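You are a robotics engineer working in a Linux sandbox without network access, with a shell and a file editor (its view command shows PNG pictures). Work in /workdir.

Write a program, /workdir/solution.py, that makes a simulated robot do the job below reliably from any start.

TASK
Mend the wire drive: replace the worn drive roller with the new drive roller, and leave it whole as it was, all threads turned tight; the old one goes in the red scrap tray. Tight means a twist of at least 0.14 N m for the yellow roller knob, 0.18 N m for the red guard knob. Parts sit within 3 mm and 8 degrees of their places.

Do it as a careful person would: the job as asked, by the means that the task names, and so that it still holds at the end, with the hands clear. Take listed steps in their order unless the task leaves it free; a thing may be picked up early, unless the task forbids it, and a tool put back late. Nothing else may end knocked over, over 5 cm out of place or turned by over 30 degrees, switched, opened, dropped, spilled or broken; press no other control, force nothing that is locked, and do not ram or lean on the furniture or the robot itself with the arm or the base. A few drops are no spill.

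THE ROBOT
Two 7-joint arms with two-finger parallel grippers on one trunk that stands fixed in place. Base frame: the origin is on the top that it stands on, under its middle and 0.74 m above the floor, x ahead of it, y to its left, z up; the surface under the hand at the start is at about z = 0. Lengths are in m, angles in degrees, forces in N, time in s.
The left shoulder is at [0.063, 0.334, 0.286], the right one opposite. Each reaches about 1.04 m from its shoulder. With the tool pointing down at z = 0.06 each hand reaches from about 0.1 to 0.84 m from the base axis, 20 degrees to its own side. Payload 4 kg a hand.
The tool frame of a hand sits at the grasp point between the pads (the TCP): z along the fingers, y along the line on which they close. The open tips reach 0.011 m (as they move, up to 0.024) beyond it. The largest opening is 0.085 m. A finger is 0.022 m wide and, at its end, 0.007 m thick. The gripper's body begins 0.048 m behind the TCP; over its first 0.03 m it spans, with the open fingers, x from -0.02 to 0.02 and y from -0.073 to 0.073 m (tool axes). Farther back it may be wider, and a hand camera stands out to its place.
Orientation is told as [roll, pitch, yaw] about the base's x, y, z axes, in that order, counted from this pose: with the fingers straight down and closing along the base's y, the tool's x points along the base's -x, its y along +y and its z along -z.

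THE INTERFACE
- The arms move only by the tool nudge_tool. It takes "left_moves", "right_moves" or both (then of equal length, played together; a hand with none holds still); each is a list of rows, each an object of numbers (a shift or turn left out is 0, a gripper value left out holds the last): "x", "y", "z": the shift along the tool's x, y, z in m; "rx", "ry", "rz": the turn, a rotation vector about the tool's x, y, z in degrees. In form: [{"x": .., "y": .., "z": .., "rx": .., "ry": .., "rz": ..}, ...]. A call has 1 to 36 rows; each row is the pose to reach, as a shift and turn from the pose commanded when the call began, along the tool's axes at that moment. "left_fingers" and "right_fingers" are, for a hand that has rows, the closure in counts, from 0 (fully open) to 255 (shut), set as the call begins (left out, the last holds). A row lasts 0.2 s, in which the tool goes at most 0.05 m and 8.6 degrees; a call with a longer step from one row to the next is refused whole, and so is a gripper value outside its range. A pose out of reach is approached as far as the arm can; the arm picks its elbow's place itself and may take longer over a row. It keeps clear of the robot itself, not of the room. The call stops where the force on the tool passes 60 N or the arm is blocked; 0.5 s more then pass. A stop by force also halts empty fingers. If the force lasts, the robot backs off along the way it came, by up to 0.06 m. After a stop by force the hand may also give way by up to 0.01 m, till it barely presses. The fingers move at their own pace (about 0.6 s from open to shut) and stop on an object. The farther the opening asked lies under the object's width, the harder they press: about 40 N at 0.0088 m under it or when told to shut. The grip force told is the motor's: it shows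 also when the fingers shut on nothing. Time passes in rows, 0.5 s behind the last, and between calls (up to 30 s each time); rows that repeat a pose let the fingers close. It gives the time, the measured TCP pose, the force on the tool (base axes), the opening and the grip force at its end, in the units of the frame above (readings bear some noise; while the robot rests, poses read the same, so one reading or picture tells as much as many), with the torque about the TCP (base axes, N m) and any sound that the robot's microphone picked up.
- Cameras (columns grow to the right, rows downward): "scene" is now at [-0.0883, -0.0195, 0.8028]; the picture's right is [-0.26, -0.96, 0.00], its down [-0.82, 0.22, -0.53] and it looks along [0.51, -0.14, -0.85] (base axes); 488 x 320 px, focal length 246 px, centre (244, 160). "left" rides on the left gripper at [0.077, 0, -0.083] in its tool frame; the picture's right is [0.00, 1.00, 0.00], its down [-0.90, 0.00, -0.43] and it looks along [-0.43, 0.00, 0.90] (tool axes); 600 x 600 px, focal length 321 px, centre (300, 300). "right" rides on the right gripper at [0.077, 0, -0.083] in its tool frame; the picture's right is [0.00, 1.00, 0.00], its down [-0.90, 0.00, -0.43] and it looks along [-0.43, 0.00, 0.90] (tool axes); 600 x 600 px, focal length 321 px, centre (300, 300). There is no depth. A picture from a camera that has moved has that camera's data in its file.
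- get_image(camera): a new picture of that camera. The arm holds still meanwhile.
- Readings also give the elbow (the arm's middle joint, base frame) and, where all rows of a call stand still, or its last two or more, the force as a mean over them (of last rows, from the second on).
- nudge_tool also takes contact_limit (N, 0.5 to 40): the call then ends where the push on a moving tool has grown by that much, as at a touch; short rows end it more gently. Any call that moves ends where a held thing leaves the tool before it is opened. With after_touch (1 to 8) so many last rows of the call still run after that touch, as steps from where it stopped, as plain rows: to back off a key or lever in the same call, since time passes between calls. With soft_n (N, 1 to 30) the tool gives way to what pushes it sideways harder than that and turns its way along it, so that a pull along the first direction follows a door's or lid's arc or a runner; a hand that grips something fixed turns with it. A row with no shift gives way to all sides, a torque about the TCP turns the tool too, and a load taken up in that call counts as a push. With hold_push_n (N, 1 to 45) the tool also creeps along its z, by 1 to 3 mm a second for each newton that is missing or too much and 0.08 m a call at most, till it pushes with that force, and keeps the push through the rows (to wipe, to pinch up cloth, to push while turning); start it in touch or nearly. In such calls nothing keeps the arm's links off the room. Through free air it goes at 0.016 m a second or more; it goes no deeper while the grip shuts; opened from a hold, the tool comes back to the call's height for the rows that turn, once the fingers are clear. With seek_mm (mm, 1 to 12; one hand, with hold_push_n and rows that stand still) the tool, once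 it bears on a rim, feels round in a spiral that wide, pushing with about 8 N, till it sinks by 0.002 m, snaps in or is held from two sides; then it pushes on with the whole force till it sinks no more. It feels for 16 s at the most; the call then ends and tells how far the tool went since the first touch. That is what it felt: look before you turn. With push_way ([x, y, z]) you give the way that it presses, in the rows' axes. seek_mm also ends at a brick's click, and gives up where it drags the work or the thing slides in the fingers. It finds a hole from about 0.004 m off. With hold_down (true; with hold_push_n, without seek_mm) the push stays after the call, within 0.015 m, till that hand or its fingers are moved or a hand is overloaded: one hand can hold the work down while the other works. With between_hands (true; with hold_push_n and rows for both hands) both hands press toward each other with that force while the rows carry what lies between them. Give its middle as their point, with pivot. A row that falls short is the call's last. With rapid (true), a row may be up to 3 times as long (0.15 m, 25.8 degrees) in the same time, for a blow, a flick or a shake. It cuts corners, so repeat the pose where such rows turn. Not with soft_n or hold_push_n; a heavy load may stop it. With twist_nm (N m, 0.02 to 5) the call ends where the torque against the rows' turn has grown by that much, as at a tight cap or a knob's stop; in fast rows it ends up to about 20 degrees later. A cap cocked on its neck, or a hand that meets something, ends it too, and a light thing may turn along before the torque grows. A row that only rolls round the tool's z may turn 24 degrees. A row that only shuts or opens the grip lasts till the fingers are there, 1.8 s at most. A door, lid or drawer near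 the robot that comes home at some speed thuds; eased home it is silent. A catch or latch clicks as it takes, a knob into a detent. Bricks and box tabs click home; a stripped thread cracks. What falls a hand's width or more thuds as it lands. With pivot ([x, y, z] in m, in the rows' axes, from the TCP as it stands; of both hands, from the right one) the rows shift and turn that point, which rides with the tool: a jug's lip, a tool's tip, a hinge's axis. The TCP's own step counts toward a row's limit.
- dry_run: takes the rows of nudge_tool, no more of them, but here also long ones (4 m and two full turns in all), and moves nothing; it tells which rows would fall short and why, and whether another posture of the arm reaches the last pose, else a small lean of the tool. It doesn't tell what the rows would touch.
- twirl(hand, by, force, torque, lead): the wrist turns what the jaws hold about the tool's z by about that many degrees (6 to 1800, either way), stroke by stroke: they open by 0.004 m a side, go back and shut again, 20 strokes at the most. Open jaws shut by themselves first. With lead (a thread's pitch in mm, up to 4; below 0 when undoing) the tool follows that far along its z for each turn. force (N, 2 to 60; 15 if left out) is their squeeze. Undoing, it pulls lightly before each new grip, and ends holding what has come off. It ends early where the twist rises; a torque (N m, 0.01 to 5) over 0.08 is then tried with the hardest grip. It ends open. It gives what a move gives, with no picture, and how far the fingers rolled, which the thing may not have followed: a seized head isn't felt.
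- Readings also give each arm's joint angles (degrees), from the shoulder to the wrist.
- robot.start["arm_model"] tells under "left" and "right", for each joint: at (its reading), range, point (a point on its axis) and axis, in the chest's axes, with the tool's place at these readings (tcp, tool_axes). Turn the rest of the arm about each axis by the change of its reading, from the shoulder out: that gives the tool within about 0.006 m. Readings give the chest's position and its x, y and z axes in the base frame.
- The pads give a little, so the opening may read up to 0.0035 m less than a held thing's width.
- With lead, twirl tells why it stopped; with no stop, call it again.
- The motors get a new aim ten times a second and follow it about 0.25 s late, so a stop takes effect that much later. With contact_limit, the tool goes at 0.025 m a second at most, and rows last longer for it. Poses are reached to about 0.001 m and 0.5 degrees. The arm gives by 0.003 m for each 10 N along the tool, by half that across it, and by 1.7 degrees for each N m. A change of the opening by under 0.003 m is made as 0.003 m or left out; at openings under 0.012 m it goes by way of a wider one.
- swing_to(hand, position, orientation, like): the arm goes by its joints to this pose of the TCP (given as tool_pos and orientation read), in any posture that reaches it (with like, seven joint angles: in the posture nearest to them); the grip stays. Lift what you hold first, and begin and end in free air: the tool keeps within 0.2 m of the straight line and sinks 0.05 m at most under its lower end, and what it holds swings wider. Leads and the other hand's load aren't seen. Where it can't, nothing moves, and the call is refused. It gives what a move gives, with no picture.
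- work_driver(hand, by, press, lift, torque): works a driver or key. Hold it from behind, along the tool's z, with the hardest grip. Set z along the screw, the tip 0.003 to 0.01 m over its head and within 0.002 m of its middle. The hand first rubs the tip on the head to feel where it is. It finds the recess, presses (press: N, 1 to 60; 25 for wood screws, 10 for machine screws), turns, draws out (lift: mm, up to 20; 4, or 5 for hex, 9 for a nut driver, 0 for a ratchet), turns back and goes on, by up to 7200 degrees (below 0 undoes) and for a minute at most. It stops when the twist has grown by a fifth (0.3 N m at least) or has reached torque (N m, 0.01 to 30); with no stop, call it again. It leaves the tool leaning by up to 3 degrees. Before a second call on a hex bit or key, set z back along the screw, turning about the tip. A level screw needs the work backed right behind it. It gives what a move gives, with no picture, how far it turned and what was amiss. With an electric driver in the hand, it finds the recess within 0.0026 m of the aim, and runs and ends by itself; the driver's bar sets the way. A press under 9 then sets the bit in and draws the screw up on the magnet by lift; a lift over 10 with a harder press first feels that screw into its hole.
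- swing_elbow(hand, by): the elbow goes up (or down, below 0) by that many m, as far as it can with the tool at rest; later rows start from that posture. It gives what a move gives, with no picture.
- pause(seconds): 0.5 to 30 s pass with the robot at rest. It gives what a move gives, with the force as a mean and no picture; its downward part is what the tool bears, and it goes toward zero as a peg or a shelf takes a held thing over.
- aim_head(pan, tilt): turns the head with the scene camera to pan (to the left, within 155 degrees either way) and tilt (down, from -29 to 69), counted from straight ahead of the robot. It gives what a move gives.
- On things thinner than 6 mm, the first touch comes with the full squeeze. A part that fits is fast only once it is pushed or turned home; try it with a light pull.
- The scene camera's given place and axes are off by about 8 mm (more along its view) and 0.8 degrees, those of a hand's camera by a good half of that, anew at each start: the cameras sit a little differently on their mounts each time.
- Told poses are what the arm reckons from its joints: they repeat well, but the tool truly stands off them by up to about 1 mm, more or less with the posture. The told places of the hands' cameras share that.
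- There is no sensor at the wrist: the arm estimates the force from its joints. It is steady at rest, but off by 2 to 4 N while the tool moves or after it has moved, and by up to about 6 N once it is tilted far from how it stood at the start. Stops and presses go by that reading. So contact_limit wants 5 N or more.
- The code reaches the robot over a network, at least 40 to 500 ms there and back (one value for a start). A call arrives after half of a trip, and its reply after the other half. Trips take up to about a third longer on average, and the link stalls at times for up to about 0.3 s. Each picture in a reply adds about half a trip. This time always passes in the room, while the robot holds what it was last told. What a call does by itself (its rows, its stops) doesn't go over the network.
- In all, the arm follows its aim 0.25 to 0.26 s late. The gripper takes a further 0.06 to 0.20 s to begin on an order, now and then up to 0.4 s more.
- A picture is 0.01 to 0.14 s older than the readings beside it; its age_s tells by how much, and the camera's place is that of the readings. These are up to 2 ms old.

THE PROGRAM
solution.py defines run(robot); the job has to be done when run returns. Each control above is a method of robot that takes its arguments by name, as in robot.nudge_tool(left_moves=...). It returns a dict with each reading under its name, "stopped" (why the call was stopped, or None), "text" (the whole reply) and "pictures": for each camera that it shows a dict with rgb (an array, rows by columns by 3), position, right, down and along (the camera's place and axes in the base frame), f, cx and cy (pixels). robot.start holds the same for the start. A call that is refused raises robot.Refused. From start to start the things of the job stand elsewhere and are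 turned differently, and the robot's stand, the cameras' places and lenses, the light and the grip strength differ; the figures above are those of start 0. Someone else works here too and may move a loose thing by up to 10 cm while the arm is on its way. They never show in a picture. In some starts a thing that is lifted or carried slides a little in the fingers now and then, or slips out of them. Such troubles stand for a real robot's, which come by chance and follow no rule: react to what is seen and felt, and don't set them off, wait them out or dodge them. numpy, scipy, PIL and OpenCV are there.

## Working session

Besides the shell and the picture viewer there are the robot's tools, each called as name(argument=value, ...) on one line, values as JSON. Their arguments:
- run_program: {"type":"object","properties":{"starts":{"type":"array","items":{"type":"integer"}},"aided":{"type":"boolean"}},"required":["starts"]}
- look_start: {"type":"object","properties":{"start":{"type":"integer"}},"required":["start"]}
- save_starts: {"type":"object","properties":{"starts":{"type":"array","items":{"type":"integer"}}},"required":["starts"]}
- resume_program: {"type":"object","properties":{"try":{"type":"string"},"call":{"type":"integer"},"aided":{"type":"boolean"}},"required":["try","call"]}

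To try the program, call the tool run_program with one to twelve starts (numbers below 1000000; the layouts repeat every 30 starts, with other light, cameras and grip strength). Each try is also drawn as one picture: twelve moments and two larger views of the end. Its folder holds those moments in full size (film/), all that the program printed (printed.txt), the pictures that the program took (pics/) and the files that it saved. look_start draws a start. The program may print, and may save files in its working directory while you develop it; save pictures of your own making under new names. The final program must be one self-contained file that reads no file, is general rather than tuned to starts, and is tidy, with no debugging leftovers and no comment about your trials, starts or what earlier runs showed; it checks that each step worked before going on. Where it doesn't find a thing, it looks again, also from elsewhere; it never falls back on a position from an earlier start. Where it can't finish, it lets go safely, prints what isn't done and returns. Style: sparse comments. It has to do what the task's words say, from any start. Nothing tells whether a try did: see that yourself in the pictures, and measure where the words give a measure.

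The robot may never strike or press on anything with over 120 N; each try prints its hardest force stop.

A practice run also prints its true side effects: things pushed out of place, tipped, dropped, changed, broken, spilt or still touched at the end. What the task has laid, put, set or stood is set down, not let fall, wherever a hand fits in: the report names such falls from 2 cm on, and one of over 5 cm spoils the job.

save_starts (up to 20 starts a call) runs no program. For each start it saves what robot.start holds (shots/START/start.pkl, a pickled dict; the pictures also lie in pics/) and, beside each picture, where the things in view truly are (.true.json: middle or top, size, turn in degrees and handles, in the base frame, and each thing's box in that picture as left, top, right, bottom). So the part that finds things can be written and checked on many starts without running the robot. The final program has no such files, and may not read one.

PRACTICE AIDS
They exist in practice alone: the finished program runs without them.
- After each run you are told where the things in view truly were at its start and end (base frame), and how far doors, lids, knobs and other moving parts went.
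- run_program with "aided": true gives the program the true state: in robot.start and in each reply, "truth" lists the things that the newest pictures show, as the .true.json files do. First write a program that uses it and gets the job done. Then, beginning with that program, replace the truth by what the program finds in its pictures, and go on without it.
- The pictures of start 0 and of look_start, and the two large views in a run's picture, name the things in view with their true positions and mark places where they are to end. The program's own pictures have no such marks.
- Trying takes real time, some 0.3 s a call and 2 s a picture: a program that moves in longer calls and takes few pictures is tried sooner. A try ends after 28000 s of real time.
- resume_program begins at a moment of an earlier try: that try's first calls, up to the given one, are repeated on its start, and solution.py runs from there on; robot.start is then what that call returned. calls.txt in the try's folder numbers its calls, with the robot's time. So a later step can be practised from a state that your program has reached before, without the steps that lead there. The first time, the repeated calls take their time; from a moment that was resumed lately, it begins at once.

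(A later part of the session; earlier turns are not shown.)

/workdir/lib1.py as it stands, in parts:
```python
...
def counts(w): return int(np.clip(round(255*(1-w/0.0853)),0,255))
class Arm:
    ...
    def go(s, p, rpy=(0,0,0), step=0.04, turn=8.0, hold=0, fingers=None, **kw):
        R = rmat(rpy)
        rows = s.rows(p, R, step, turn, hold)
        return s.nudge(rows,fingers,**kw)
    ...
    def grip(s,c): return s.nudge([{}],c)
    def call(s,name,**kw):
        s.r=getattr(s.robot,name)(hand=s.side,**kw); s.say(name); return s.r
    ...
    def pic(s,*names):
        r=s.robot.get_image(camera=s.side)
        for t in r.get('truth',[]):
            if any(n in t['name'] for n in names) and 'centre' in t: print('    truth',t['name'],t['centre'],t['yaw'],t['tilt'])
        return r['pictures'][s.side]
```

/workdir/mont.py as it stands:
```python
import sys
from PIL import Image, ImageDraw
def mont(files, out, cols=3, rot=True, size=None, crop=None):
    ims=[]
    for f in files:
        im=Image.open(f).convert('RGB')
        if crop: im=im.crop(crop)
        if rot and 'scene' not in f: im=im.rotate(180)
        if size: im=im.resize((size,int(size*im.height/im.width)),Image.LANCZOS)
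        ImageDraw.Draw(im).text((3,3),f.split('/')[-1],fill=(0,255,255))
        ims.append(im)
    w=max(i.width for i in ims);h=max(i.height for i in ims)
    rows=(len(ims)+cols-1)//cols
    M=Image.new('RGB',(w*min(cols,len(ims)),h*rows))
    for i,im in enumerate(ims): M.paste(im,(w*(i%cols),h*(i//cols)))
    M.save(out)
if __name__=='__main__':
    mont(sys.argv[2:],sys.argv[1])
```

resume_program(try="runs/006_start0", call=29, aided=true)

```text
start 0: the program ran to its end; ended at 498 s after 43 calls; force stops 0; side effects: none; picture: runs/007_start0/film.png
truly, at the start (base frame, m): new drive roller middle [0.244, -0.007, 0.006], turned 36.0 degrees; clear roller guard middle [0.325, -0.115, 0.108], turned -90.0 degrees; yellow roller knob middle [0.325, -0.115, 0.097], turned -90.0 degrees; red guard knob middle [0.325, -0.06, 0.122], turned -90.0 degrees; worn drive roller middle [0.325, -0.115, 0.082], turned -90.0 degrees; red scrap tray top [0.3, -0.34, 0.004], turned -90.0 degrees; drive leaflet middle [0.517, -0.076, 0.133], turned -96.0 degrees; red scrap tray middle [0.3, -0.34, 0.015], turned -90.0 degrees; mains rocker middle [0.395, 0.205, 0.017], turned -110.0 degrees
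truly, at the end (base frame, m): new drive roller middle [0.244, -0.007, 0.006], turned 36.0 degrees; clear roller guard middle [0.17, 0.06, 0.006], turned -90.0 degrees; yellow roller knob middle [0.199, -0.04, 0.009], turned -179.0 degrees; red guard knob middle [0.2, -0.101, 0.009], turned 0.0 degrees; worn drive roller middle [0.325, -0.115, 0.082], turned -90.0 degrees; red scrap tray top [0.3, -0.34, 0.004], turned -90.0 degrees; drive leaflet middle [0.517, -0.076, 0.133], turned -96.0 degrees; red scrap tray middle [0.3, -0.34, 0.015], turned -90.0 degrees; blue pointer knob middle [0.317, 0.205, 0.011], turned -130.0 degrees; mains rocker middle [0.395, 0.205, 0.017], turned -110.0 degrees; red cable socket middle [0.24, 0.205, 0.017], turned -90.0 degrees; yellow lamp lens middle [0.37, 0.28, 0.019], turned -90.0 degrees; green lamp lens middle [0.325, 0.28, 0.019], turned -90.0 degrees; panel fuse middle [0.28, 0.28, 0.023], turned 180.0 degrees; panel leaflet middle [0.579, 0.465, 0.133], turned -90.0 degrees
[0.3251, -0.1141, 0.1302] [-0.2, 0.0, 89.4] F [-1.2, -1.2, 1.5] T [0.25, -0.05, -0.05] w 0.0269 39.9 J [-11, 51, -84, 119, 57, 68, 170] it has come off its thread and is still held
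    | fingers rolled: -720.0
    | strokes: 5
    | stopped: it has come off its thread and is still held
    truth yellow roller knob [0.325, -0.115, 0.108] -90.0 0
    truth yellow lamp lens [0.37, 0.28, 0.019] -90.0 0
go 485.5 [0.3248, -0.1158, 0.1801] [-0.1, 0.1, 89.4] F [-1.4, -2.2, 0.3] T [0.43, -0.09, -0.08] w 0.0269 40.9 J [-13, 54, -96, 115, 55, 80, 169] None
    truth yellow roller knob [0.325, -0.116, 0.158] -90.0 0
    truth yellow lamp lens [0.37, 0.28, 0.019] -90.0 0
go 488.6 [0.3256, -0.1147, 0.1807] [0.0, 0.1, 0.1] F [0.4, -0.9, 1.5] T [0.18, 0.18, -0.09] w 0.0269 39.0 J [-13, 35, -76, 115, 39, 62, 99] None
go 490.0 [0.1996, -0.04, 0.1796] [0.0, 0.1, 0.2] F [-1.0, -0.5, 0.4] T [0.27, -0.02, -0.03] w 0.0269 40.6 J [11, 29, -73, 118, 34, 57, 78] None
go 491.4 [0.2008, -0.0395, 0.0399] [0.0, -0.3, -0.4] F [0.6, -1.9, 2.1] T [0.39, 0.3, 0.06] w 0.0269 40.1 J [30, 43, -49, 128, 60, 36, 56] None
go 492.9 [0.1996, -0.0399, 0.0311] [0.0, -0.2, 0.2] F [-0.5, -2.4, 0.8] T [0.32, 0.02, 0.04] w 0.0269 39.7 J [31, 44, -47, 129, 62, 35, 54] stopped in row 5 (right hand): the force on the tool changed by as much as was asked; the commanded pose now lies on the row's line, as far along as the tool got
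    | stopped in row 5 (right hand): the force on the tool changed by as much as was asked; the commanded pose now lies on the row's line, as far along as the tool got
    truth yellow roller knob [0.199, -0.04, 0.009] -179.0 0
    truth yellow lamp lens [0.37, 0.28, 0.019] -90.0 0
go 494.3 [0.1997, -0.0399, 0.031] [0.0, -0.2, 0.2] F [-0.4, -2.2, 0.2] T [0.32, 0.03, 0.03] w 0.0447 0.0 J [31, 44, -47, 129, 62, 35, 54] None
go 495.6 [0.2005, -0.0403, 0.1703] [0.4, 0.0, 0.1] F [-1.4, -3.1, -1.4] T [0.55, -0.11, -0.03] w 0.0447 0.1 J [12, 30, -72, 119, 35, 55, 78] None
    truth yellow roller knob [0.199, -0.04, 0.009] -179.0 0
    truth yellow lamp lens [0.37, 0.28, 0.019] -90.0 0
go 497.2 [0.3255, -0.1159, 0.1698] [0.0, 0.4, 0.1] F [-2.0, 0.0, 1.3] T [0.02, -0.02, -0.09] w 0.0548 0.1 J [-12, 36, -74, 116, 40, 60, 99] None
    truth worn drive roller [0.325, -0.115, 0.082] -90.0 0
go 498.3 [0.3243, -0.1146, 0.1298] [-0.4, -0.2, -0.3] F [-0.9, -1.2, -0.7] T [0.23, 0.03, -0.11] w 0.0548 0.0 J [-7, 38, -68, 119, 45, 54, 93] None
    truth worn drive roller [0.325, -0.115, 0.082] -90.0 0
```

```bash
cd /workdir; grep -v 'lamp' runs/007_start0/printed.txt | cut -c1-150 | head -48; F=($(ls runs/007_start0/pics/*right.png)); echo ${F[@]}; python3 mont.py view/a.png ${F[@]: -19:9};  python3 mont.py view/b.png ${F[@]: -6:6}
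```

```text
swing_to 258.2 [0.3253, -0.1148, 0.2006] [-0.1, 0.0, -89.8] F [-0.7, -0.5, -0.6] T [0.14, 0.0, -0.06] w 0.0447 0.1 J [30, 13, -11, 114, 3, 54, 48] Non
go 259.4 [0.3249, -0.1157, 0.1592] [-0.1, 0.0, -90.3] F [-0.6, -2.1, 1.0] T [0.36, 0.06, 0.07] w 0.0699 0.1 J [30, 17, -10, 118, 4, 46, 46] None
    truth clear roller guard [0.325, -0.115, 0.108] -90.0 0
    truth red guard knob [0.2, -0.101, 0.009] 0.0 0
go 261.5 [0.3249, -0.1147, 0.125] [0.2, -0.2, -90.0] F [-0.1, -1.8, 2.2] T [0.32, 0.06, 0.05] w 0.0699 0.0 J [31, 21, -10, 121, 6, 39, 45] None
    truth clear roller guard [0.325, -0.115, 0.108] -90.0 0
    truth red guard knob [0.2, -0.101, 0.009] 0.0 0
go 263.4 [0.3247, -0.1146, 0.1253] [0.2, -0.1, -90.0] F [0.0, -1.8, 2.4] T [0.33, 0.08, 0.06] w 0.054 39.4 J [31, 21, -10, 121, 6, 39, 45] None
    truth clear roller guard [0.325, -0.115, 0.108] -90.0 0
    truth red guard knob [0.2, -0.101, 0.009] 0.0 0
go 265.6 [0.3254, -0.115, 0.16] [-0.2, 0.0, -90.0] F [-0.8, -1.0, 0.7] T [0.15, -0.11, 0.0] w 0.054 39.8 J [30, 17, -11, 118, 4, 46, 47] None
    truth clear roller guard [0.325, -0.115, 0.143] -90.0 1
    truth red guard knob [0.2, -0.101, 0.009] 0.0 0
go 266.6 [0.325, -0.1148, 0.1798] [0.3, 0.0, -89.9] F [0.4, -1.4, 0.1] T [0.24, 0.18, -0.12] w 0.054 39.4 J [30, 14, -11, 116, 4, 49, 47] None
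go 268.1 [0.1891, -0.0102, 0.1797] [-0.1, 0.0, -90.0] F [-1.1, -0.7, -0.2] T [0.17, -0.13, 0.02] w 0.054 40.1 J [55, 16, -16, 115, 5, 50, 16] None
go 269.5 [0.1704, 0.0597, 0.0405] [-0.2, 0.0, -90.1] F [1.4, -0.5, -0.4] T [0.06, 0.23, 0.04] w 0.054 39.7 J [66, 37, -11, 114, 13, 30, 4] None
    truth clear roller guard [0.17, 0.059, 0.024] -90.0 1
    truth red guard knob [0.2, -0.101, 0.009] 0.0 0
go 271.5 [0.1703, 0.0602, 0.0235] [0.1, 0.1, -90.1] F [-0.6, -0.5, 0.3] T [0.13, 0.03, 0.04] w 0.054 40.2 J [67, 40, -10, 114, 14, 27, 3] stopped in r
    | stopped in row 7 (right hand): the force on the tool changed by as much as was asked; the commanded pose now lies on the row's line, as far alon
    truth clear roller guard [0.17, 0.06, 0.006] -90.0 0
    truth red guard knob [0.2, -0.101, 0.009] 0.0 0
go 272.6 [0.1703, 0.0601, 0.0234] [0.1, 0.0, -90.1] F [-0.6, -0.4, 0.7] T [0.12, 0.02, 0.03] w 0.0699 0.0 J [67, 40, -10, 114, 14, 27, 3] None
go 273.8 [0.1699, 0.0599, 0.1002] [0.1, 0.1, -90.1] F [1.0, -1.8, 1.1] T [0.37, 0.19, -0.01] w 0.0699 0.0 J [64, 30, -14, 111, 11, 40, 5] None
    truth clear roller guard [0.17, 0.06, 0.006] -90.0 0
    truth red guard knob [0.2, -0.101, 0.009] 0.0 0
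go 274.9 [0.1705, 0.0606, 0.1801] [0.1, 0.2, -89.6] F [0.8, -1.4, -0.7] T [0.27, 0.21, -0.06] w 0.0699 0.1 J [62, 22, -16, 105, 8, 53, 8] None
go 276.8 [0.3241, -0.1166, 0.18] [0.0, -0.2, -90.1] F [-0.9, -2.5, 1.0] T [0.49, 0.0, -0.04] w 0.0399 0.1 J [29, 15, -12, 116, 4, 50, 47] None
    truth yellow roller knob [0.325, -0.115, 0.097] -90.0 0
go 280.1 [0.3248, -0.114, 0.1153] [0.0, -0.3, -90.0] F [0.7, -2.7, 1.5] T [0.39, 0.18, 0.02] w 0.0399 0.1 J [31, 22, -10, 122, 7, 37, 44] None
    truth yellow roller knob [0.325, -0.115, 0.097] -90.0 0
twirl 347.7 [0.3248, -0.115, 0.119] [-0.5, 0.2, 89.7] F [-0.8, -2.8, 0.8] T [0.46, -0.08, -0.05] w 0.0407 0.1 J [-9, 47, -77, 120, 55, 61, 173] None
    | fingers rolled: -720.0
    | strokes: 6
    truth yellow roller knob [0.325, -0.115, 0.099] -90.0 0
twirl 417.1 [0.3251, -0.1146, 0.1228] [0.1, -0.4, 89.8] F [-1.3, -2.7, 0.4] T [0.43, -0.16, -0.22] w 0.0407 0.1 J [-10, 49, -80, 120, 56, 63, 172] Non
    | fingers rolled: -720.0
    | strokes: 5
    truth yellow roller knob [0.325, -0.115, 0.101] -90.0 0
twirl 484.1 [0.3251, -0.1141, 0.1302] [-0.2, 0.0, 89.4] F [-1.2, -1.2, 1.5] T [0.25, -0.05, -0.05] w 0.0269 39.9 J [-11, 51, -84, 119, 57, 68, 170] it
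    | fingers rolled: -720.0
    | strokes: 5
    | stopped: it has come off its thread and is still held
    truth yellow roller knob [0.325, -0.115, 0.108] -90.0 0
go 485.5 [0.3248, -0.1158, 0.1801] [-0.1, 0.1, 89.4] F [-1.4, -2.2, 0.3] T [0.43, -0.09, -0.08] w 0.0269 40.9 J [-13, 54, -96, 115, 55, 80, 169] None
    truth yellow roller knob [0.325, -0.116, 0.158] -90.0 0
go 488.6 [0.3256, -0.1147, 0.1807] [0.0, 0.1, 0.1] F [0.4, -0.9, 1.5] T [0.18, 0.18, -0.09] w 0.0269 39.0 J [-13, 35, -76, 115, 39, 62, 99] None
go 490.0 [0.1996, -0.04, 0.1796] [0.0, 0.1, 0.2] F [-1.0, -0.5, 0.4] T [0.27, -0.02, -0.03] w 0.0269 40.6 J [11, 29, -73, 118, 34, 57, 78] None
runs/007_start0/pics/039_right.png runs/007_start0/pics/043_right.png runs/007_start0/pics/045_right.png runs/007_start0/pics/047_right.png runs/007_start0/pics/049_right.png runs/007_start0/pics/053_right.png runs/007_start0/pics/055_right.png runs/007_start0/pics/059_right.png runs/007_start0/pics/062_right.png runs/007_start0/pics/064_right.png runs/007_start0/pics/067_right.png runs/007_start0/pics/070_right.png runs/007_start0/pics/073_right.png runs/007_start0/pics/075_right.png runs/007_start0/pics/080_right.png runs/007_start0/pics/083_right.png runs/007_start0/pics/085_right.png runs/007_start0/pics/087_right.pngTraceback (most recent call last):
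  File "/workdir/mont.py", line 18, in <module>
    mont(sys.argv[2:],sys.argv[1])
    ~~~~^^^^^^^^^^^^^^^^^^^^^^^^^^
  File "/workdir/mont.py", line 12, in mont
    w=max(i.width for i in ims);h=max(i.height for i in ims)
ValueError: max() iterable argument is empty
```

View /workdir/view/a.png

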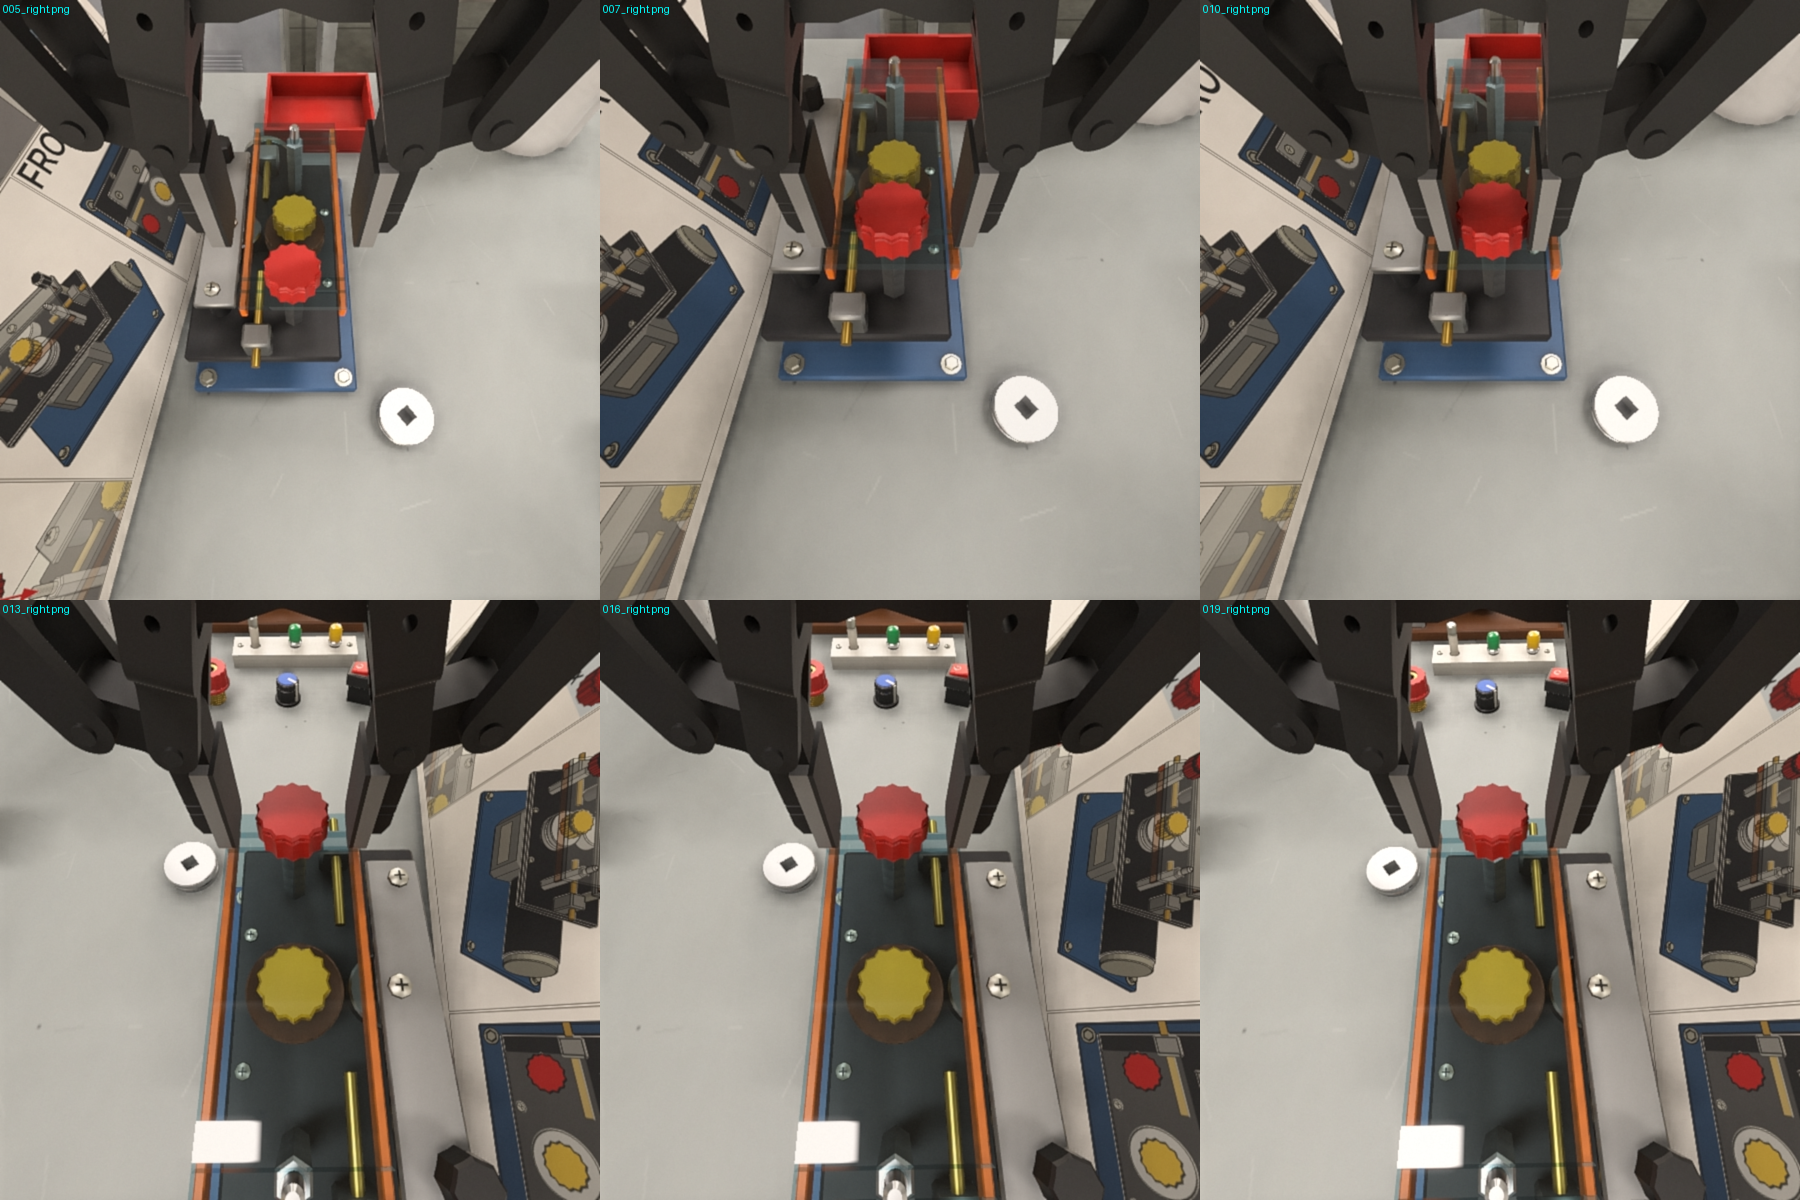

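View /workdir/view/b.png

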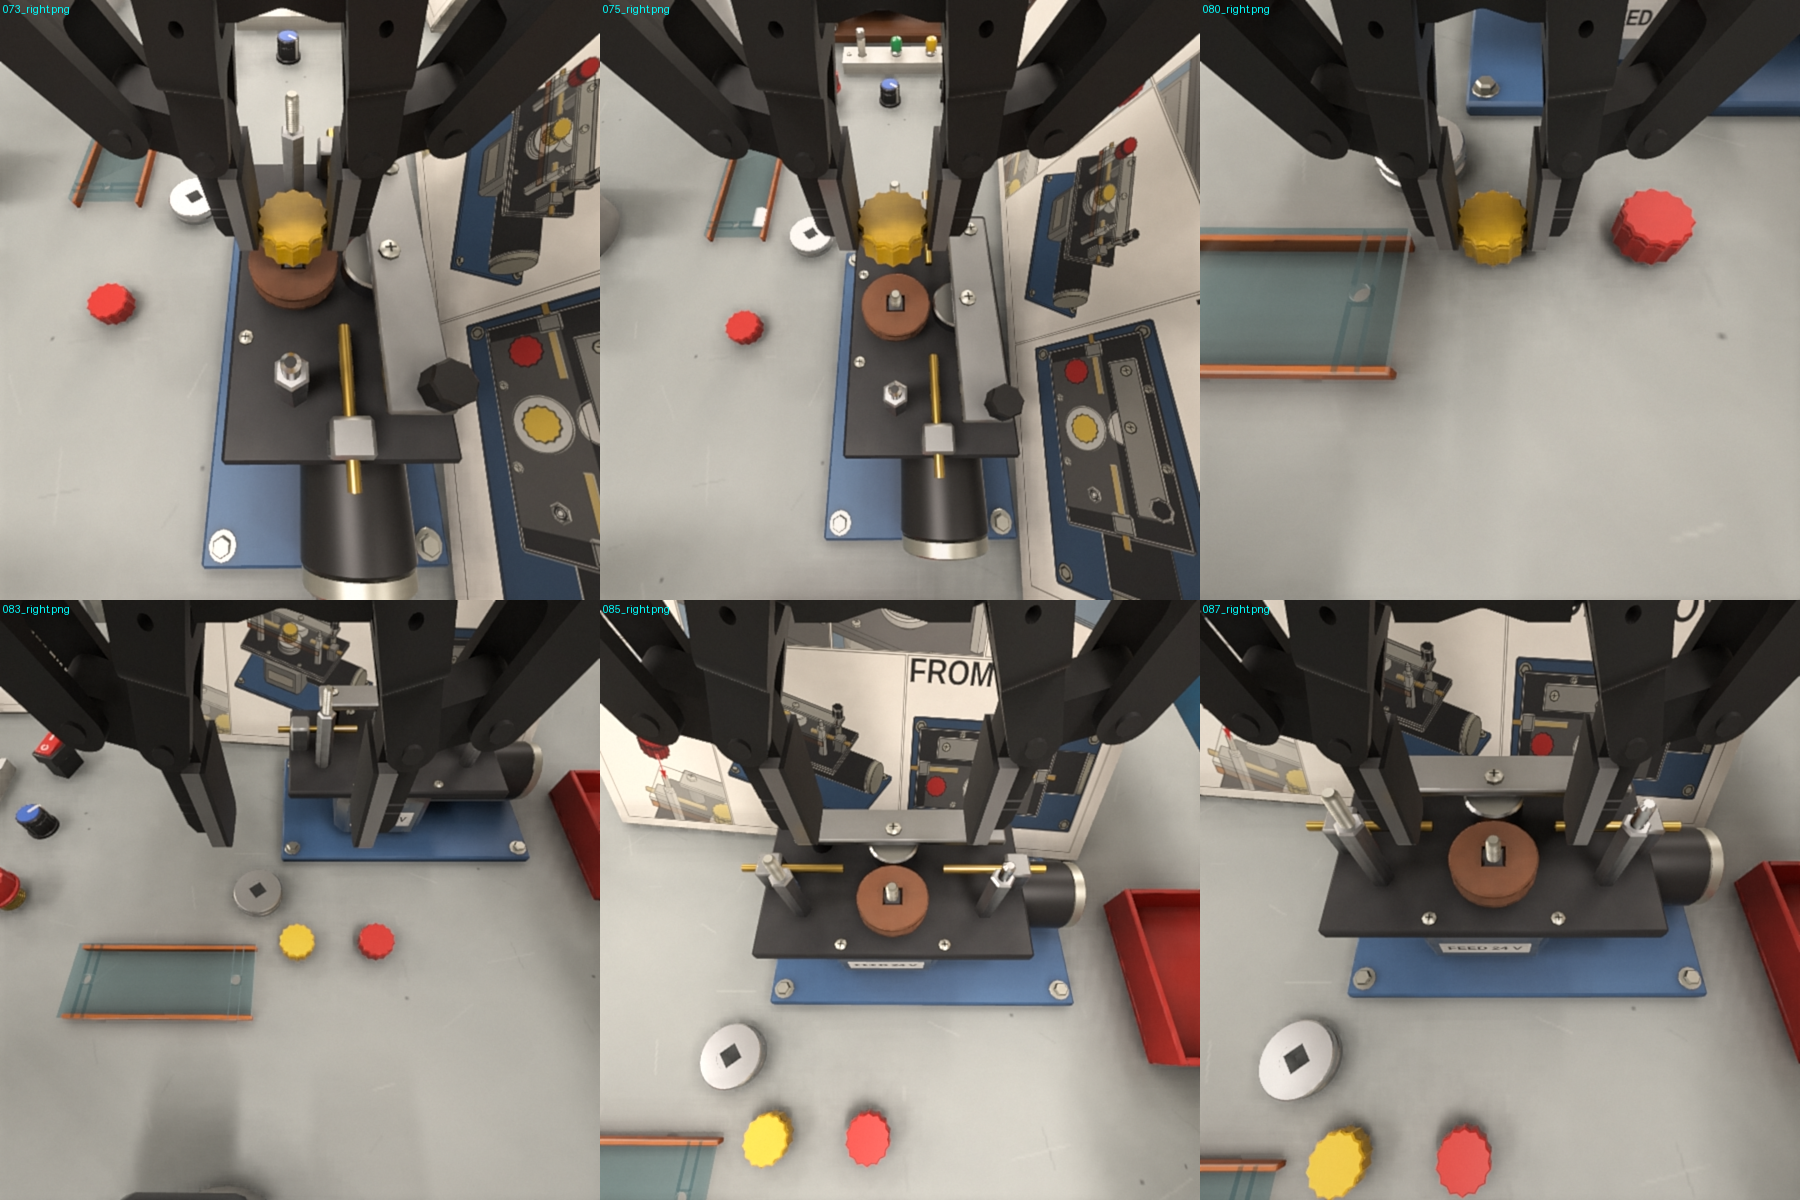

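```bash
cd /workdir; P=runs/007_start0/pics; python3 -c "
from mont import mont
mont(['$P/%03d_right.png'%i for i in (39,45,47,53,55,59)],'view/a.png',crop=(100,100,500,600))"
cat lib1.py > solution.py; cat >> solution.py <<'EOF'
def run(robot):
    L, A = Arm(robot,'left'), Arm(robot,'right')
    A.go([0.325,-0.115,0.1005],(0,0,0),step=0.005,contact_limit=8)
    A.grip(255)
    A.pic('worn')
    A.go([0.325,-0.115,0.13],(0,0,0),step=0.005,contact_limit=15)
    A.pic('worn')
    A.go([0.325,-0.115,0.18],(0,0,0))
    A.go([0.31,-0.34,0.18],(0,0,0))
    A.pic('worn')
    A.go([0.31,-0.34,0.05],(0,0,0))
    A.go([0.31,-0.34,0.02],(0,0,0),step=0.004,contact_limit=6)
    A.pic('worn')
    A.grip(counts(0.055))
    A.go([0.31,-0.34,0.18],(0,0,0))
    A.pic('worn')
    A.call('swing_to',position=[0.325,-0.115,0.18],orientation=[0,0,0],like=[39,15,0,100,0,60,141])
    A.go([0.325,-0.115,0.125],(0,0,0),hold=1)
    A.pic('worn')
    A.go([0.325,-0.115,0.18],(0,0,0))
    A.go([0.244,-0.007,0.18],(0,0,-54))
    A.go([0.244,-0.007,0.06],(0,0,-54),hold=1)
    A.pic('new')
    A.go([0.244,-0.007,0.025],(0,0,-54),step=0.005,contact_limit=8)
    A.grip(255)
    A.pic('new')
    A.go([0.244,-0.007,0.18],(0,0,-54))
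    A.go([0.325,-0.115,0.18],(0,0,0))
    A.go([0.325,-0.115,0.13],(0,0,0),hold=1)
    A.pic('new')
    A.go([0.325,-0.115,0.095],(0,0,0),step=0.003,contact_limit=8)
    A.pic('new')
EOF
```

```text
(no output)
```

View /workdir/view/a.png

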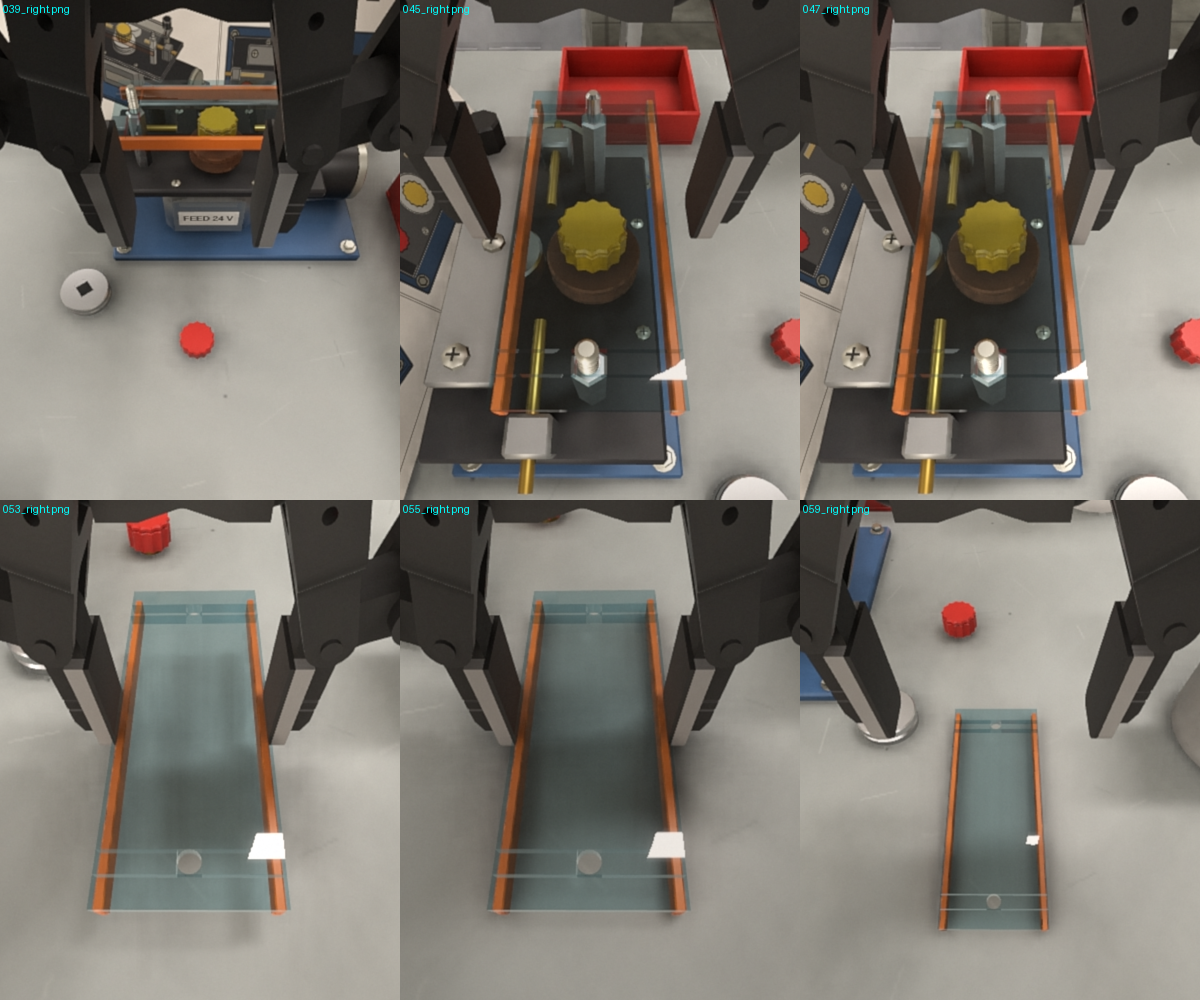

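resume_program(try="runs/007_start0", call=72, aided=true)

```text
start 0: the program ran to its end; ended at 538 s after 30 calls; force stops 0; side effects: wd roller is still touched; picture: runs/008_start0/film.png
truly, at the start (base frame, m): new drive roller middle [0.244, -0.007, 0.006], turned 36.0 degrees; clear roller guard middle [0.325, -0.115, 0.108], turned -90.0 degrees; yellow roller knob middle [0.325, -0.115, 0.097], turned -90.0 degrees; red guard knob middle [0.325, -0.06, 0.122], turned -90.0 degrees; worn drive roller middle [0.325, -0.115, 0.082], turned -90.0 degrees; red scrap tray top [0.3, -0.34, 0.004], turned -90.0 degrees; drive leaflet middle [0.517, -0.076, 0.133], turned -96.0 degrees; red scrap tray middle [0.3, -0.34, 0.015], turned -90.0 degrees; mains rocker middle [0.395, 0.205, 0.017], turned -110.0 degrees
truly, at the end (base frame, m): new drive roller middle [0.325, -0.115, 0.082], turned 91.0 degrees; clear roller guard middle [0.17, 0.06, 0.006], turned -90.0 degrees; yellow roller knob middle [0.199, -0.041, 0.009], turned -171.0 degrees; red guard knob middle [0.2, -0.101, 0.009], turned 0.0 degrees; worn drive roller middle [0.309, -0.34, 0.01], turned -97.0 degrees; red scrap tray top [0.3, -0.34, 0.004], turned -90.0 degrees; drive leaflet middle [0.517, -0.076, 0.133], turned -96.0 degrees; red scrap tray middle [0.3, -0.34, 0.015], turned -90.0 degrees; blue pointer knob middle [0.317, 0.205, 0.011], turned -130.0 degrees; mains rocker middle [0.395, 0.205, 0.017], turned -110.0 degrees; red cable socket middle [0.24, 0.205, 0.017], turned -90.0 degrees; yellow lamp lens middle [0.37, 0.28, 0.019], turned -90.0 degrees; green lamp lens middle [0.325, 0.28, 0.019], turned -90.0 degrees; panel fuse middle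 [0.28, 0.28, 0.023], turned 180.0 degrees; panel leaflet middle [0.579, 0.465, 0.133], turned -90.0 degrees
3.2 [0.3098, -0.3393, 0.0289] [0.1, 0.1, -0.1] F [0.0, -1.3, 0.1] T [0.25, 0.03, -0.03] w 0.0548 0.1 J [-45, 50, -63, 141, 79, 44, 98] None
go 514.6 [0.3101, -0.3398, 0.1806] [-0.1, -0.4, 0.2] F [1.1, 0.7, -0.3] T [0.01, 0.3, -0.15] w 0.0548 0.1 J [-69, 38, -98, 129, 43, 64, 127] None
    truth worn drive roller [0.309, -0.34, 0.01] -97.0 0
swing_to 519.8 [0.3248, -0.1152, 0.1805] [-0.2, 0.3, 0.1] F [-1.4, -2.1, -1.1] T [0.42, -0.13, -0.05] w 0.0548 0.0 J [26, 15, -15, 116, 5, 50, 136] None
go 521.0 [0.3253, -0.1147, 0.1244] [0.1, -0.3, 0.1] F [-0.4, -2.6, 0.4] T [0.57, 0.02, -0.04] w 0.0548 0.0 J [28, 21, -14, 121, 8, 38, 132] None
go 522.3 [0.325, -0.1152, 0.18] [0.3, 0.0, -0.4] F [-0.8, 0.0, 0.4] T [0.12, -0.04, -0.11] w 0.0548 0.1 J [25, 15, -16, 116, 5, 49, 135] None
go 524.3 [0.2437, -0.0066, 0.18] [-0.2, -0.3, -54.0] F [-0.1, -2.5, 1.5] T [0.42, 0.06, -0.03] w 0.0548 0.1 J [54, 18, -8, 111, 4, 52, 62] None
go 525.9 [0.244, -0.0072, 0.0598] [-0.1, 0.0, -53.9] F [-0.9, -1.2, 0.8] T [0.22, -0.04, 0.03] w 0.0548 0.1 J [55, 32, -7, 119, 8, 29, 59] None
    truth new drive roller [0.244, -0.007, 0.006] 36.0 0
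go 528.0 [0.2435, -0.0066, 0.0246] [-0.1, 0.0, -53.9] F [-1.1, -2.0, 1.8] T [0.35, 0.0, 0.05] w 0.0548 0.1 J [56, 37, -6, 120, 9, 23, 57] None
go 529.5 [0.2439, -0.0068, 0.025] [0.2, 0.2, -53.9] F [-0.3, -2.1, 0.9] T [0.4, 0.03, -0.09] w 0.0399 39.9 J [56, 37, -6, 121, 9, 23, 57] None
    truth new drive roller [0.243, -0.007, 0.006] 36.0 0
go 531.1 [0.2441, -0.0068, 0.1808] [0.0, -0.1, -53.9] F [-2.7, -1.6, 0.3] T [0.29, -0.3, -0.1] w 0.0399 39.9 J [53, 18, -10, 111, 4, 51, 62] None
go 533.2 [0.3242, -0.1157, 0.1796] [-0.3, 0.0, -0.4] F [-1.8, -2.4, -0.1] T [0.45, -0.04, -0.05] w 0.0399 40.0 J [26, 15, -15, 116, 5, 50, 135] None
go 534.4 [0.3252, -0.1143, 0.1294] [0.1, -0.2, 0.1] F [-1.2, -2.4, -1.4] T [0.49, -0.04, 0.06] w 0.0399 39.6 J [27, 21, -15, 121, 8, 40, 133] None
    truth new drive roller [0.325, -0.115, 0.111] 91.0 0
go 537.5 [0.3257, -0.1144, 0.1007] [0.3, 0.3, 0.2] F [-2.9, -2.3, -0.1] T [0.4, -0.22, 0.06] w 0.0399 40.4 J [28, 24, -14, 122, 10, 34, 132] stopped in row 12 (right hand): the force on the tool changed by as much as was asked; the commanded pose now lies on the row's line, as far along as the tool got
    | stopped in row 12 (right hand): the force on the tool changed by as much as was asked; the commanded pose now lies on the row's line, as far along as the tool got
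    truth new drive roller [0.325, -0.115, 0.082] 91.0 0
```

```bash
cd /workdir; P=runs/008_start0/pics; ls $P | grep right.png | tr '\n' ' '; python3 -c "
from mont import mont
import glob
mont(sorted(glob.glob('$P/*right.png'))[-10:],'view/a.png',cols=5,crop=(150,200,450,500),size=360)"
cat lib1.py > solution.py; cat >> solution.py <<'EOF'
def run(robot):
    L, A = Arm(robot,'left'), Arm(robot,'right')
    A.grip(counts(0.052))
    A.go([0.325,-0.115,0.13],(0,0,0),step=0.01)
    A.pic('new')
    A.go([0.325,-0.115,0.18],(0,0,0))
    A.go([0.199,-0.041,0.18],(0,0,-90),fingers=counts(0.042))
    A.go([0.199,-0.041,0.06],(0,0,-90))
    A.go([0.199,-0.041,0.0275],(0,0,-90),step=0.01,hold=1)
    A.grip(255)
    A.pic('yellow r')
    A.go([0.199,-0.041,0.18],(0,0,-90))
    A.go([0.325,-0.115,0.18],(0,0,0))
    A.go([0.325,-0.115,0.14],(0,0,0),hold=1)
    A.pic('yellow r')
    A.go([0.325,-0.115,0.11],(0,0,0),step=0.003,contact_limit=6)
    A.pic('yellow r')
    for i in range(6):
        r=A.call('twirl',by=720,force=30,lead=1.0,torque=0.2)
        A.pic('yellow r')
        if r['stopped']: break
EOF
```

```text
088_right.png 091_right.png 093_right.png 096_right.png 100_right.png 103_right.png 106_right.png 110_right.png 113_right.png 117_right.png 120_right.png 
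```

View /workdir/view/a.png

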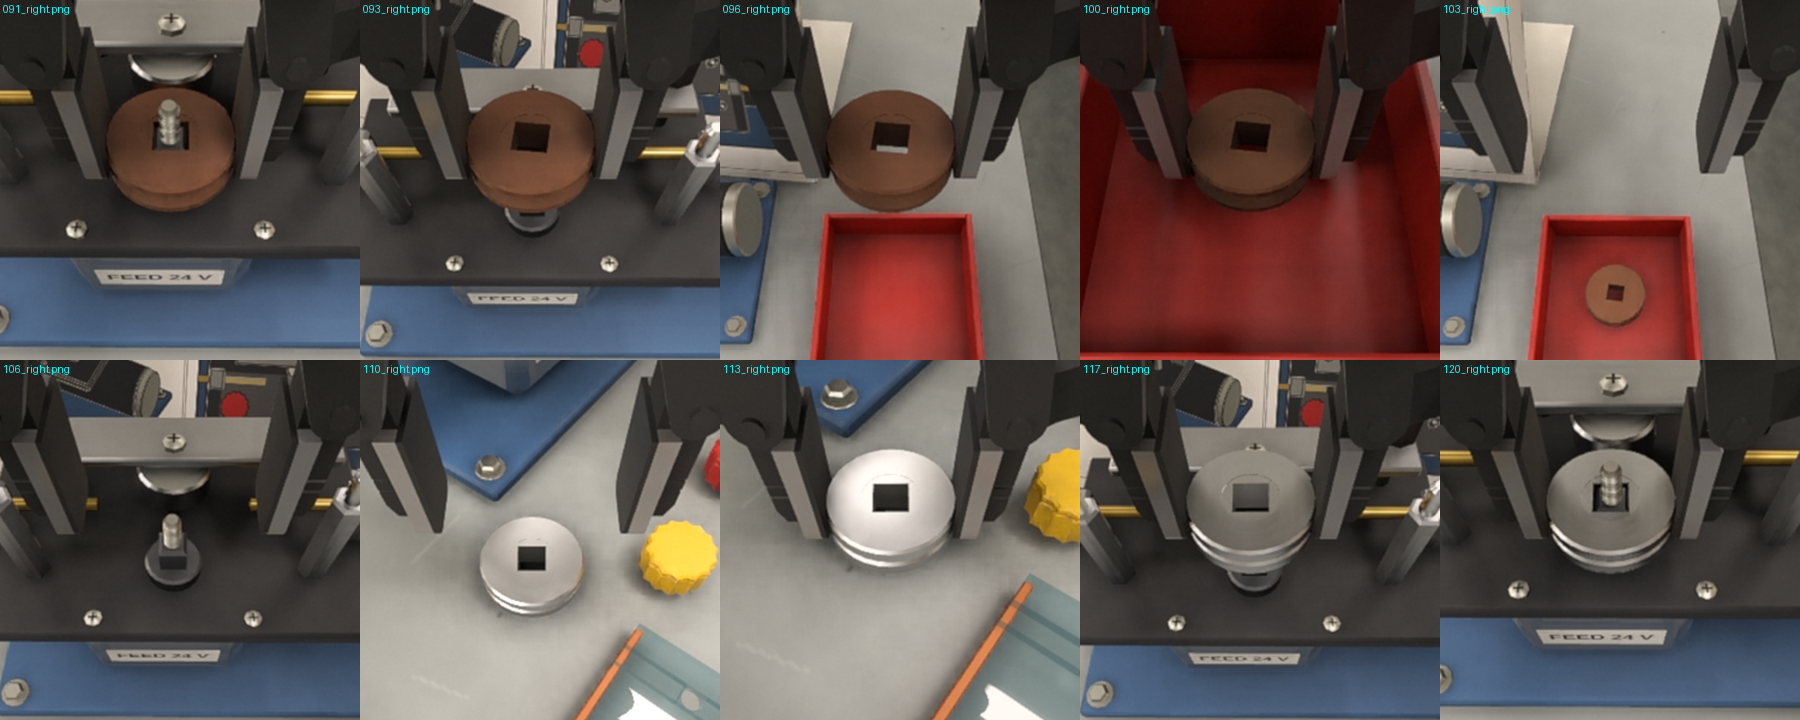

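resume_program(try="runs/008_start0", call=102, aided=true)

```text
start 0: the program ran to its end; ended at 725 s after 21 calls; force stops 0; side effects: none; picture: runs/009_start0/film.png
truly, at the start (base frame, m): new drive roller middle [0.244, -0.007, 0.006], turned 36.0 degrees; clear roller guard middle [0.325, -0.115, 0.108], turned -90.0 degrees; yellow roller knob middle [0.325, -0.115, 0.097], turned -90.0 degrees; red guard knob middle [0.325, -0.06, 0.122], turned -90.0 degrees; worn drive roller middle [0.325, -0.115, 0.082], turned -90.0 degrees; red scrap tray top [0.3, -0.34, 0.004], turned -90.0 degrees; drive leaflet middle [0.517, -0.076, 0.133], turned -96.0 degrees; red scrap tray middle [0.3, -0.34, 0.015], turned -90.0 degrees; mains rocker middle [0.395, 0.205, 0.017], turned -110.0 degrees
truly, at the end (base frame, m): new drive roller middle [0.325, -0.115, 0.082], turned 90.0 degrees; clear roller guard middle [0.17, 0.06, 0.006], turned -90.0 degrees; yellow roller knob middle [0.325, -0.115, 0.097], turned -70.0 degrees; red guard knob middle [0.2, -0.101, 0.009], turned 0.0 degrees; worn drive roller middle [0.31, -0.34, 0.01], turned -90.0 degrees; red scrap tray top [0.3, -0.34, 0.004], turned -90.0 degrees; drive leaflet middle [0.517, -0.076, 0.133], turned -96.0 degrees; red scrap tray middle [0.3, -0.34, 0.015], turned -90.0 degrees; blue pointer knob middle [0.317, 0.205, 0.011], turned -130.0 degrees; mains rocker middle [0.395, 0.205, 0.017], turned -110.0 degrees; red cable socket middle [0.24, 0.205, 0.017], turned -90.0 degrees; yellow lamp lens middle [0.37, 0.28, 0.019], turned -90.0 degrees; green lamp lens middle [0.325, 0.28, 0.019], turned -90.0 degrees; panel fuse middle [0.28, 0.28, 0.023],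 turned 180.0 degrees; panel leaflet middle [0.579, 0.465, 0.133], turned -90.0 degrees
-0.2, -90.1] F [-0.1, -2.9, 0.3] T [0.55, 0.09, 0.04] w 0.0416 0.0 J [56, 12, -10, 120, 3, 48, 22] None
go 543.4 [0.1976, -0.0411, 0.0596] [0.1, 0.0, -90.0] F [0.2, -2.8, 2.3] T [0.52, 0.12, 0.03] w 0.0416 0.1 J [60, 28, -6, 129, 7, 23, 19] None
go 545.0 [0.1992, -0.0411, 0.0277] [-0.4, 0.1, -90.0] F [0.5, -3.3, 0.4] T [0.64, 0.26, -0.01] w 0.0416 0.0 J [60, 33, -5, 130, 8, 17, 19] None
go 546.2 [0.1992, -0.0411, 0.0279] [-0.4, 0.1, -90.0] F [0.4, -3.2, 0.8] T [0.64, 0.24, -0.01] w 0.0265 39.6 J [60, 33, -5, 130, 8, 17, 19] None
    truth yellow roller knob [0.199, -0.041, 0.009] -171.0 0
go 547.8 [0.1991, -0.0411, 0.1801] [0.2, -0.3, -90.0] F [-0.3, -0.3, -0.7] T [0.18, 0.12, -0.13] w 0.0265 40.5 J [58, 12, -8, 119, 2, 49, 23] None
go 550.8 [0.3247, -0.1149, 0.1794] [0.2, 0.1, 0.0] F [-1.0, -1.6, 1.8] T [0.27, -0.04, 0.01] w 0.026 39.6 J [23, 15, -19, 116, 6, 50, 134] None
go 551.7 [0.3247, -0.1154, 0.1394] [0.1, 0.1, -0.1] F [-0.3, -1.4, -0.2] T [0.23, 0.09, 0.12] w 0.026 39.9 J [26, 20, -16, 120, 8, 42, 133] None
    truth yellow roller knob [0.325, -0.116, 0.113] -75.0 0
go 553.5 [0.325, -0.1148, 0.1297] [0.1, 0.1, -0.1] F [-1.2, -2.1, 1.6] T [0.32, -0.1, 0.09] w 0.026 39.1 J [26, 21, -16, 120, 8, 40, 132] stopped in row 5 (right hand): the force on the tool changed by as much as was asked; the commanded pose now lies on the row's line, as far along as the tool got
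    | stopped in row 5 (right hand): the force on the tool changed by as much as was asked; the commanded pose now lies on the row's line, as far along as the tool got
    truth yellow roller knob [0.325, -0.115, 0.103] -75.0 0
twirl 604.0 [0.3249, -0.1148, 0.1278] [0.0, -0.2, 179.7] F [-2.5, -2.1, 1.8] T [0.29, -0.19, 0.0] w 0.0393 0.0 J [45, 20, 8, 121, -5, 39, -34] None
    | fingers rolled: 720.0
    | strokes: 5
    truth yellow roller knob [0.325, -0.115, 0.101] -76.0 0
twirl 655.6 [0.3261, -0.1151, 0.125] [0.5, -0.2, -0.7] F [-2.0, -0.7, -1.2] T [0.26, -0.17, -0.06] w 0.0393 0.1 J [86, 32, 67, 123, -40, 50, -175] None
    | fingers rolled: 720.0
    | strokes: 5
    truth yellow roller knob [0.325, -0.115, 0.099] -76.0 0
twirl 724.6 [0.3249, -0.115, 0.1233] [-0.7, -0.3, 66.0] F [-3.1, -1.1, 1.0] T [0.18, -0.33, 0.04] w 0.0393 0.2 J [79, 26, 53, 123, -30, 44, -120] the twist at the wrist rose to the torque asked for
    | fingers rolled: 683.0
    | strokes: 6
    | stopped: the twist at the wrist rose to the torque asked for
    truth yellow roller knob [0.325, -0.115, 0.097] -70.0 0
```

```bash
cd /workdir;  cut -c1-190 runs/009_start0/printed.txt | head -20
```

```text
go 537.0 [0.325, -0.1149, 0.1107] [0.4, 0.1, 0.4] F [-2.1, -0.9, 0.0] T [0.16, -0.19, 0.08] w 0.0517 0.0 J [27, 23, -15, 122, 9, 36, 132] None
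go 538.0 [0.3253, -0.1146, 0.1302] [-0.1, 0.2, 0.0] F [-1.2, -1.0, -1.3] T [0.31, -0.12, -0.08] w 0.0517 0.1 J [27, 21, -16, 120, 8, 40, 132] None
    truth new drive roller [0.325, -0.115, 0.082] 90.0 0
go 539.1 [0.325, -0.1145, 0.1812] [0.1, -0.1, 0.0] F [-1.2, -2.8, 1.3] T [0.39, -0.13, -0.08] w 0.0517 0.0 J [24, 15, -18, 116, 6, 50, 135] None
go 542.1 [0.1996, -0.0409, 0.1787] [0.2, -0.2, -90.1] F [-0.1, -2.9, 0.3] T [0.55, 0.09, 0.04] w 0.0416 0.0 J [56, 12, -10, 120, 3, 48, 22] None
go 543.4 [0.1976, -0.0411, 0.0596] [0.1, 0.0, -90.0] F [0.2, -2.8, 2.3] T [0.52, 0.12, 0.03] w 0.0416 0.1 J [60, 28, -6, 129, 7, 23, 19] None
go 545.0 [0.1992, -0.0411, 0.0277] [-0.4, 0.1, -90.0] F [0.5, -3.3, 0.4] T [0.64, 0.26, -0.01] w 0.0416 0.0 J [60, 33, -5, 130, 8, 17, 19] None
go 546.2 [0.1992, -0.0411, 0.0279] [-0.4, 0.1, -90.0] F [0.4, -3.2, 0.8] T [0.64, 0.24, -0.01] w 0.0265 39.6 J [60, 33, -5, 130, 8, 17, 19] None
    truth yellow roller knob [0.199, -0.041, 0.009] -171.0 0
go 547.8 [0.1991, -0.0411, 0.1801] [0.2, -0.3, -90.0] F [-0.3, -0.3, -0.7] T [0.18, 0.12, -0.13] w 0.0265 40.5 J [58, 12, -8, 119, 2, 49, 23] None
go 550.8 [0.3247, -0.1149, 0.1794] [0.2, 0.1, 0.0] F [-1.0, -1.6, 1.8] T [0.27, -0.04, 0.01] w 0.026 39.6 J [23, 15, -19, 116, 6, 50, 134] None
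go 551.7 [0.3247, -0.1154, 0.1394] [0.1, 0.1, -0.1] F [-0.3, -1.4, -0.2] T [0.23, 0.09, 0.12] w 0.026 39.9 J [26, 20, -16, 120, 8, 42, 133] None
    truth yellow roller knob [0.325, -0.116, 0.113] -75.0 0
go 553.5 [0.325, -0.1148, 0.1297] [0.1, 0.1, -0.1] F [-1.2, -2.1, 1.6] T [0.32, -0.1, 0.09] w 0.026 39.1 J [26, 21, -16, 120, 8, 40, 132] stopped in row 5 (right hand): the force on the tool
    | stopped in row 5 (right hand): the force on the tool changed by as much as was asked; the commanded pose now lies on the row's line, as far along as the tool got
    truth yellow roller knob [0.325, -0.115, 0.103] -75.0 0
twirl 604.0 [0.3249, -0.1148, 0.1278] [0.0, -0.2, 179.7] F [-2.5, -2.1, 1.8] T [0.29, -0.19, 0.0] w 0.0393 0.0 J [45, 20, 8, 121, -5, 39, -34] None
    | fingers rolled: 720.0
    | strokes: 5
    truth yellow roller knob [0.325, -0.115, 0.101] -76.0 0
```

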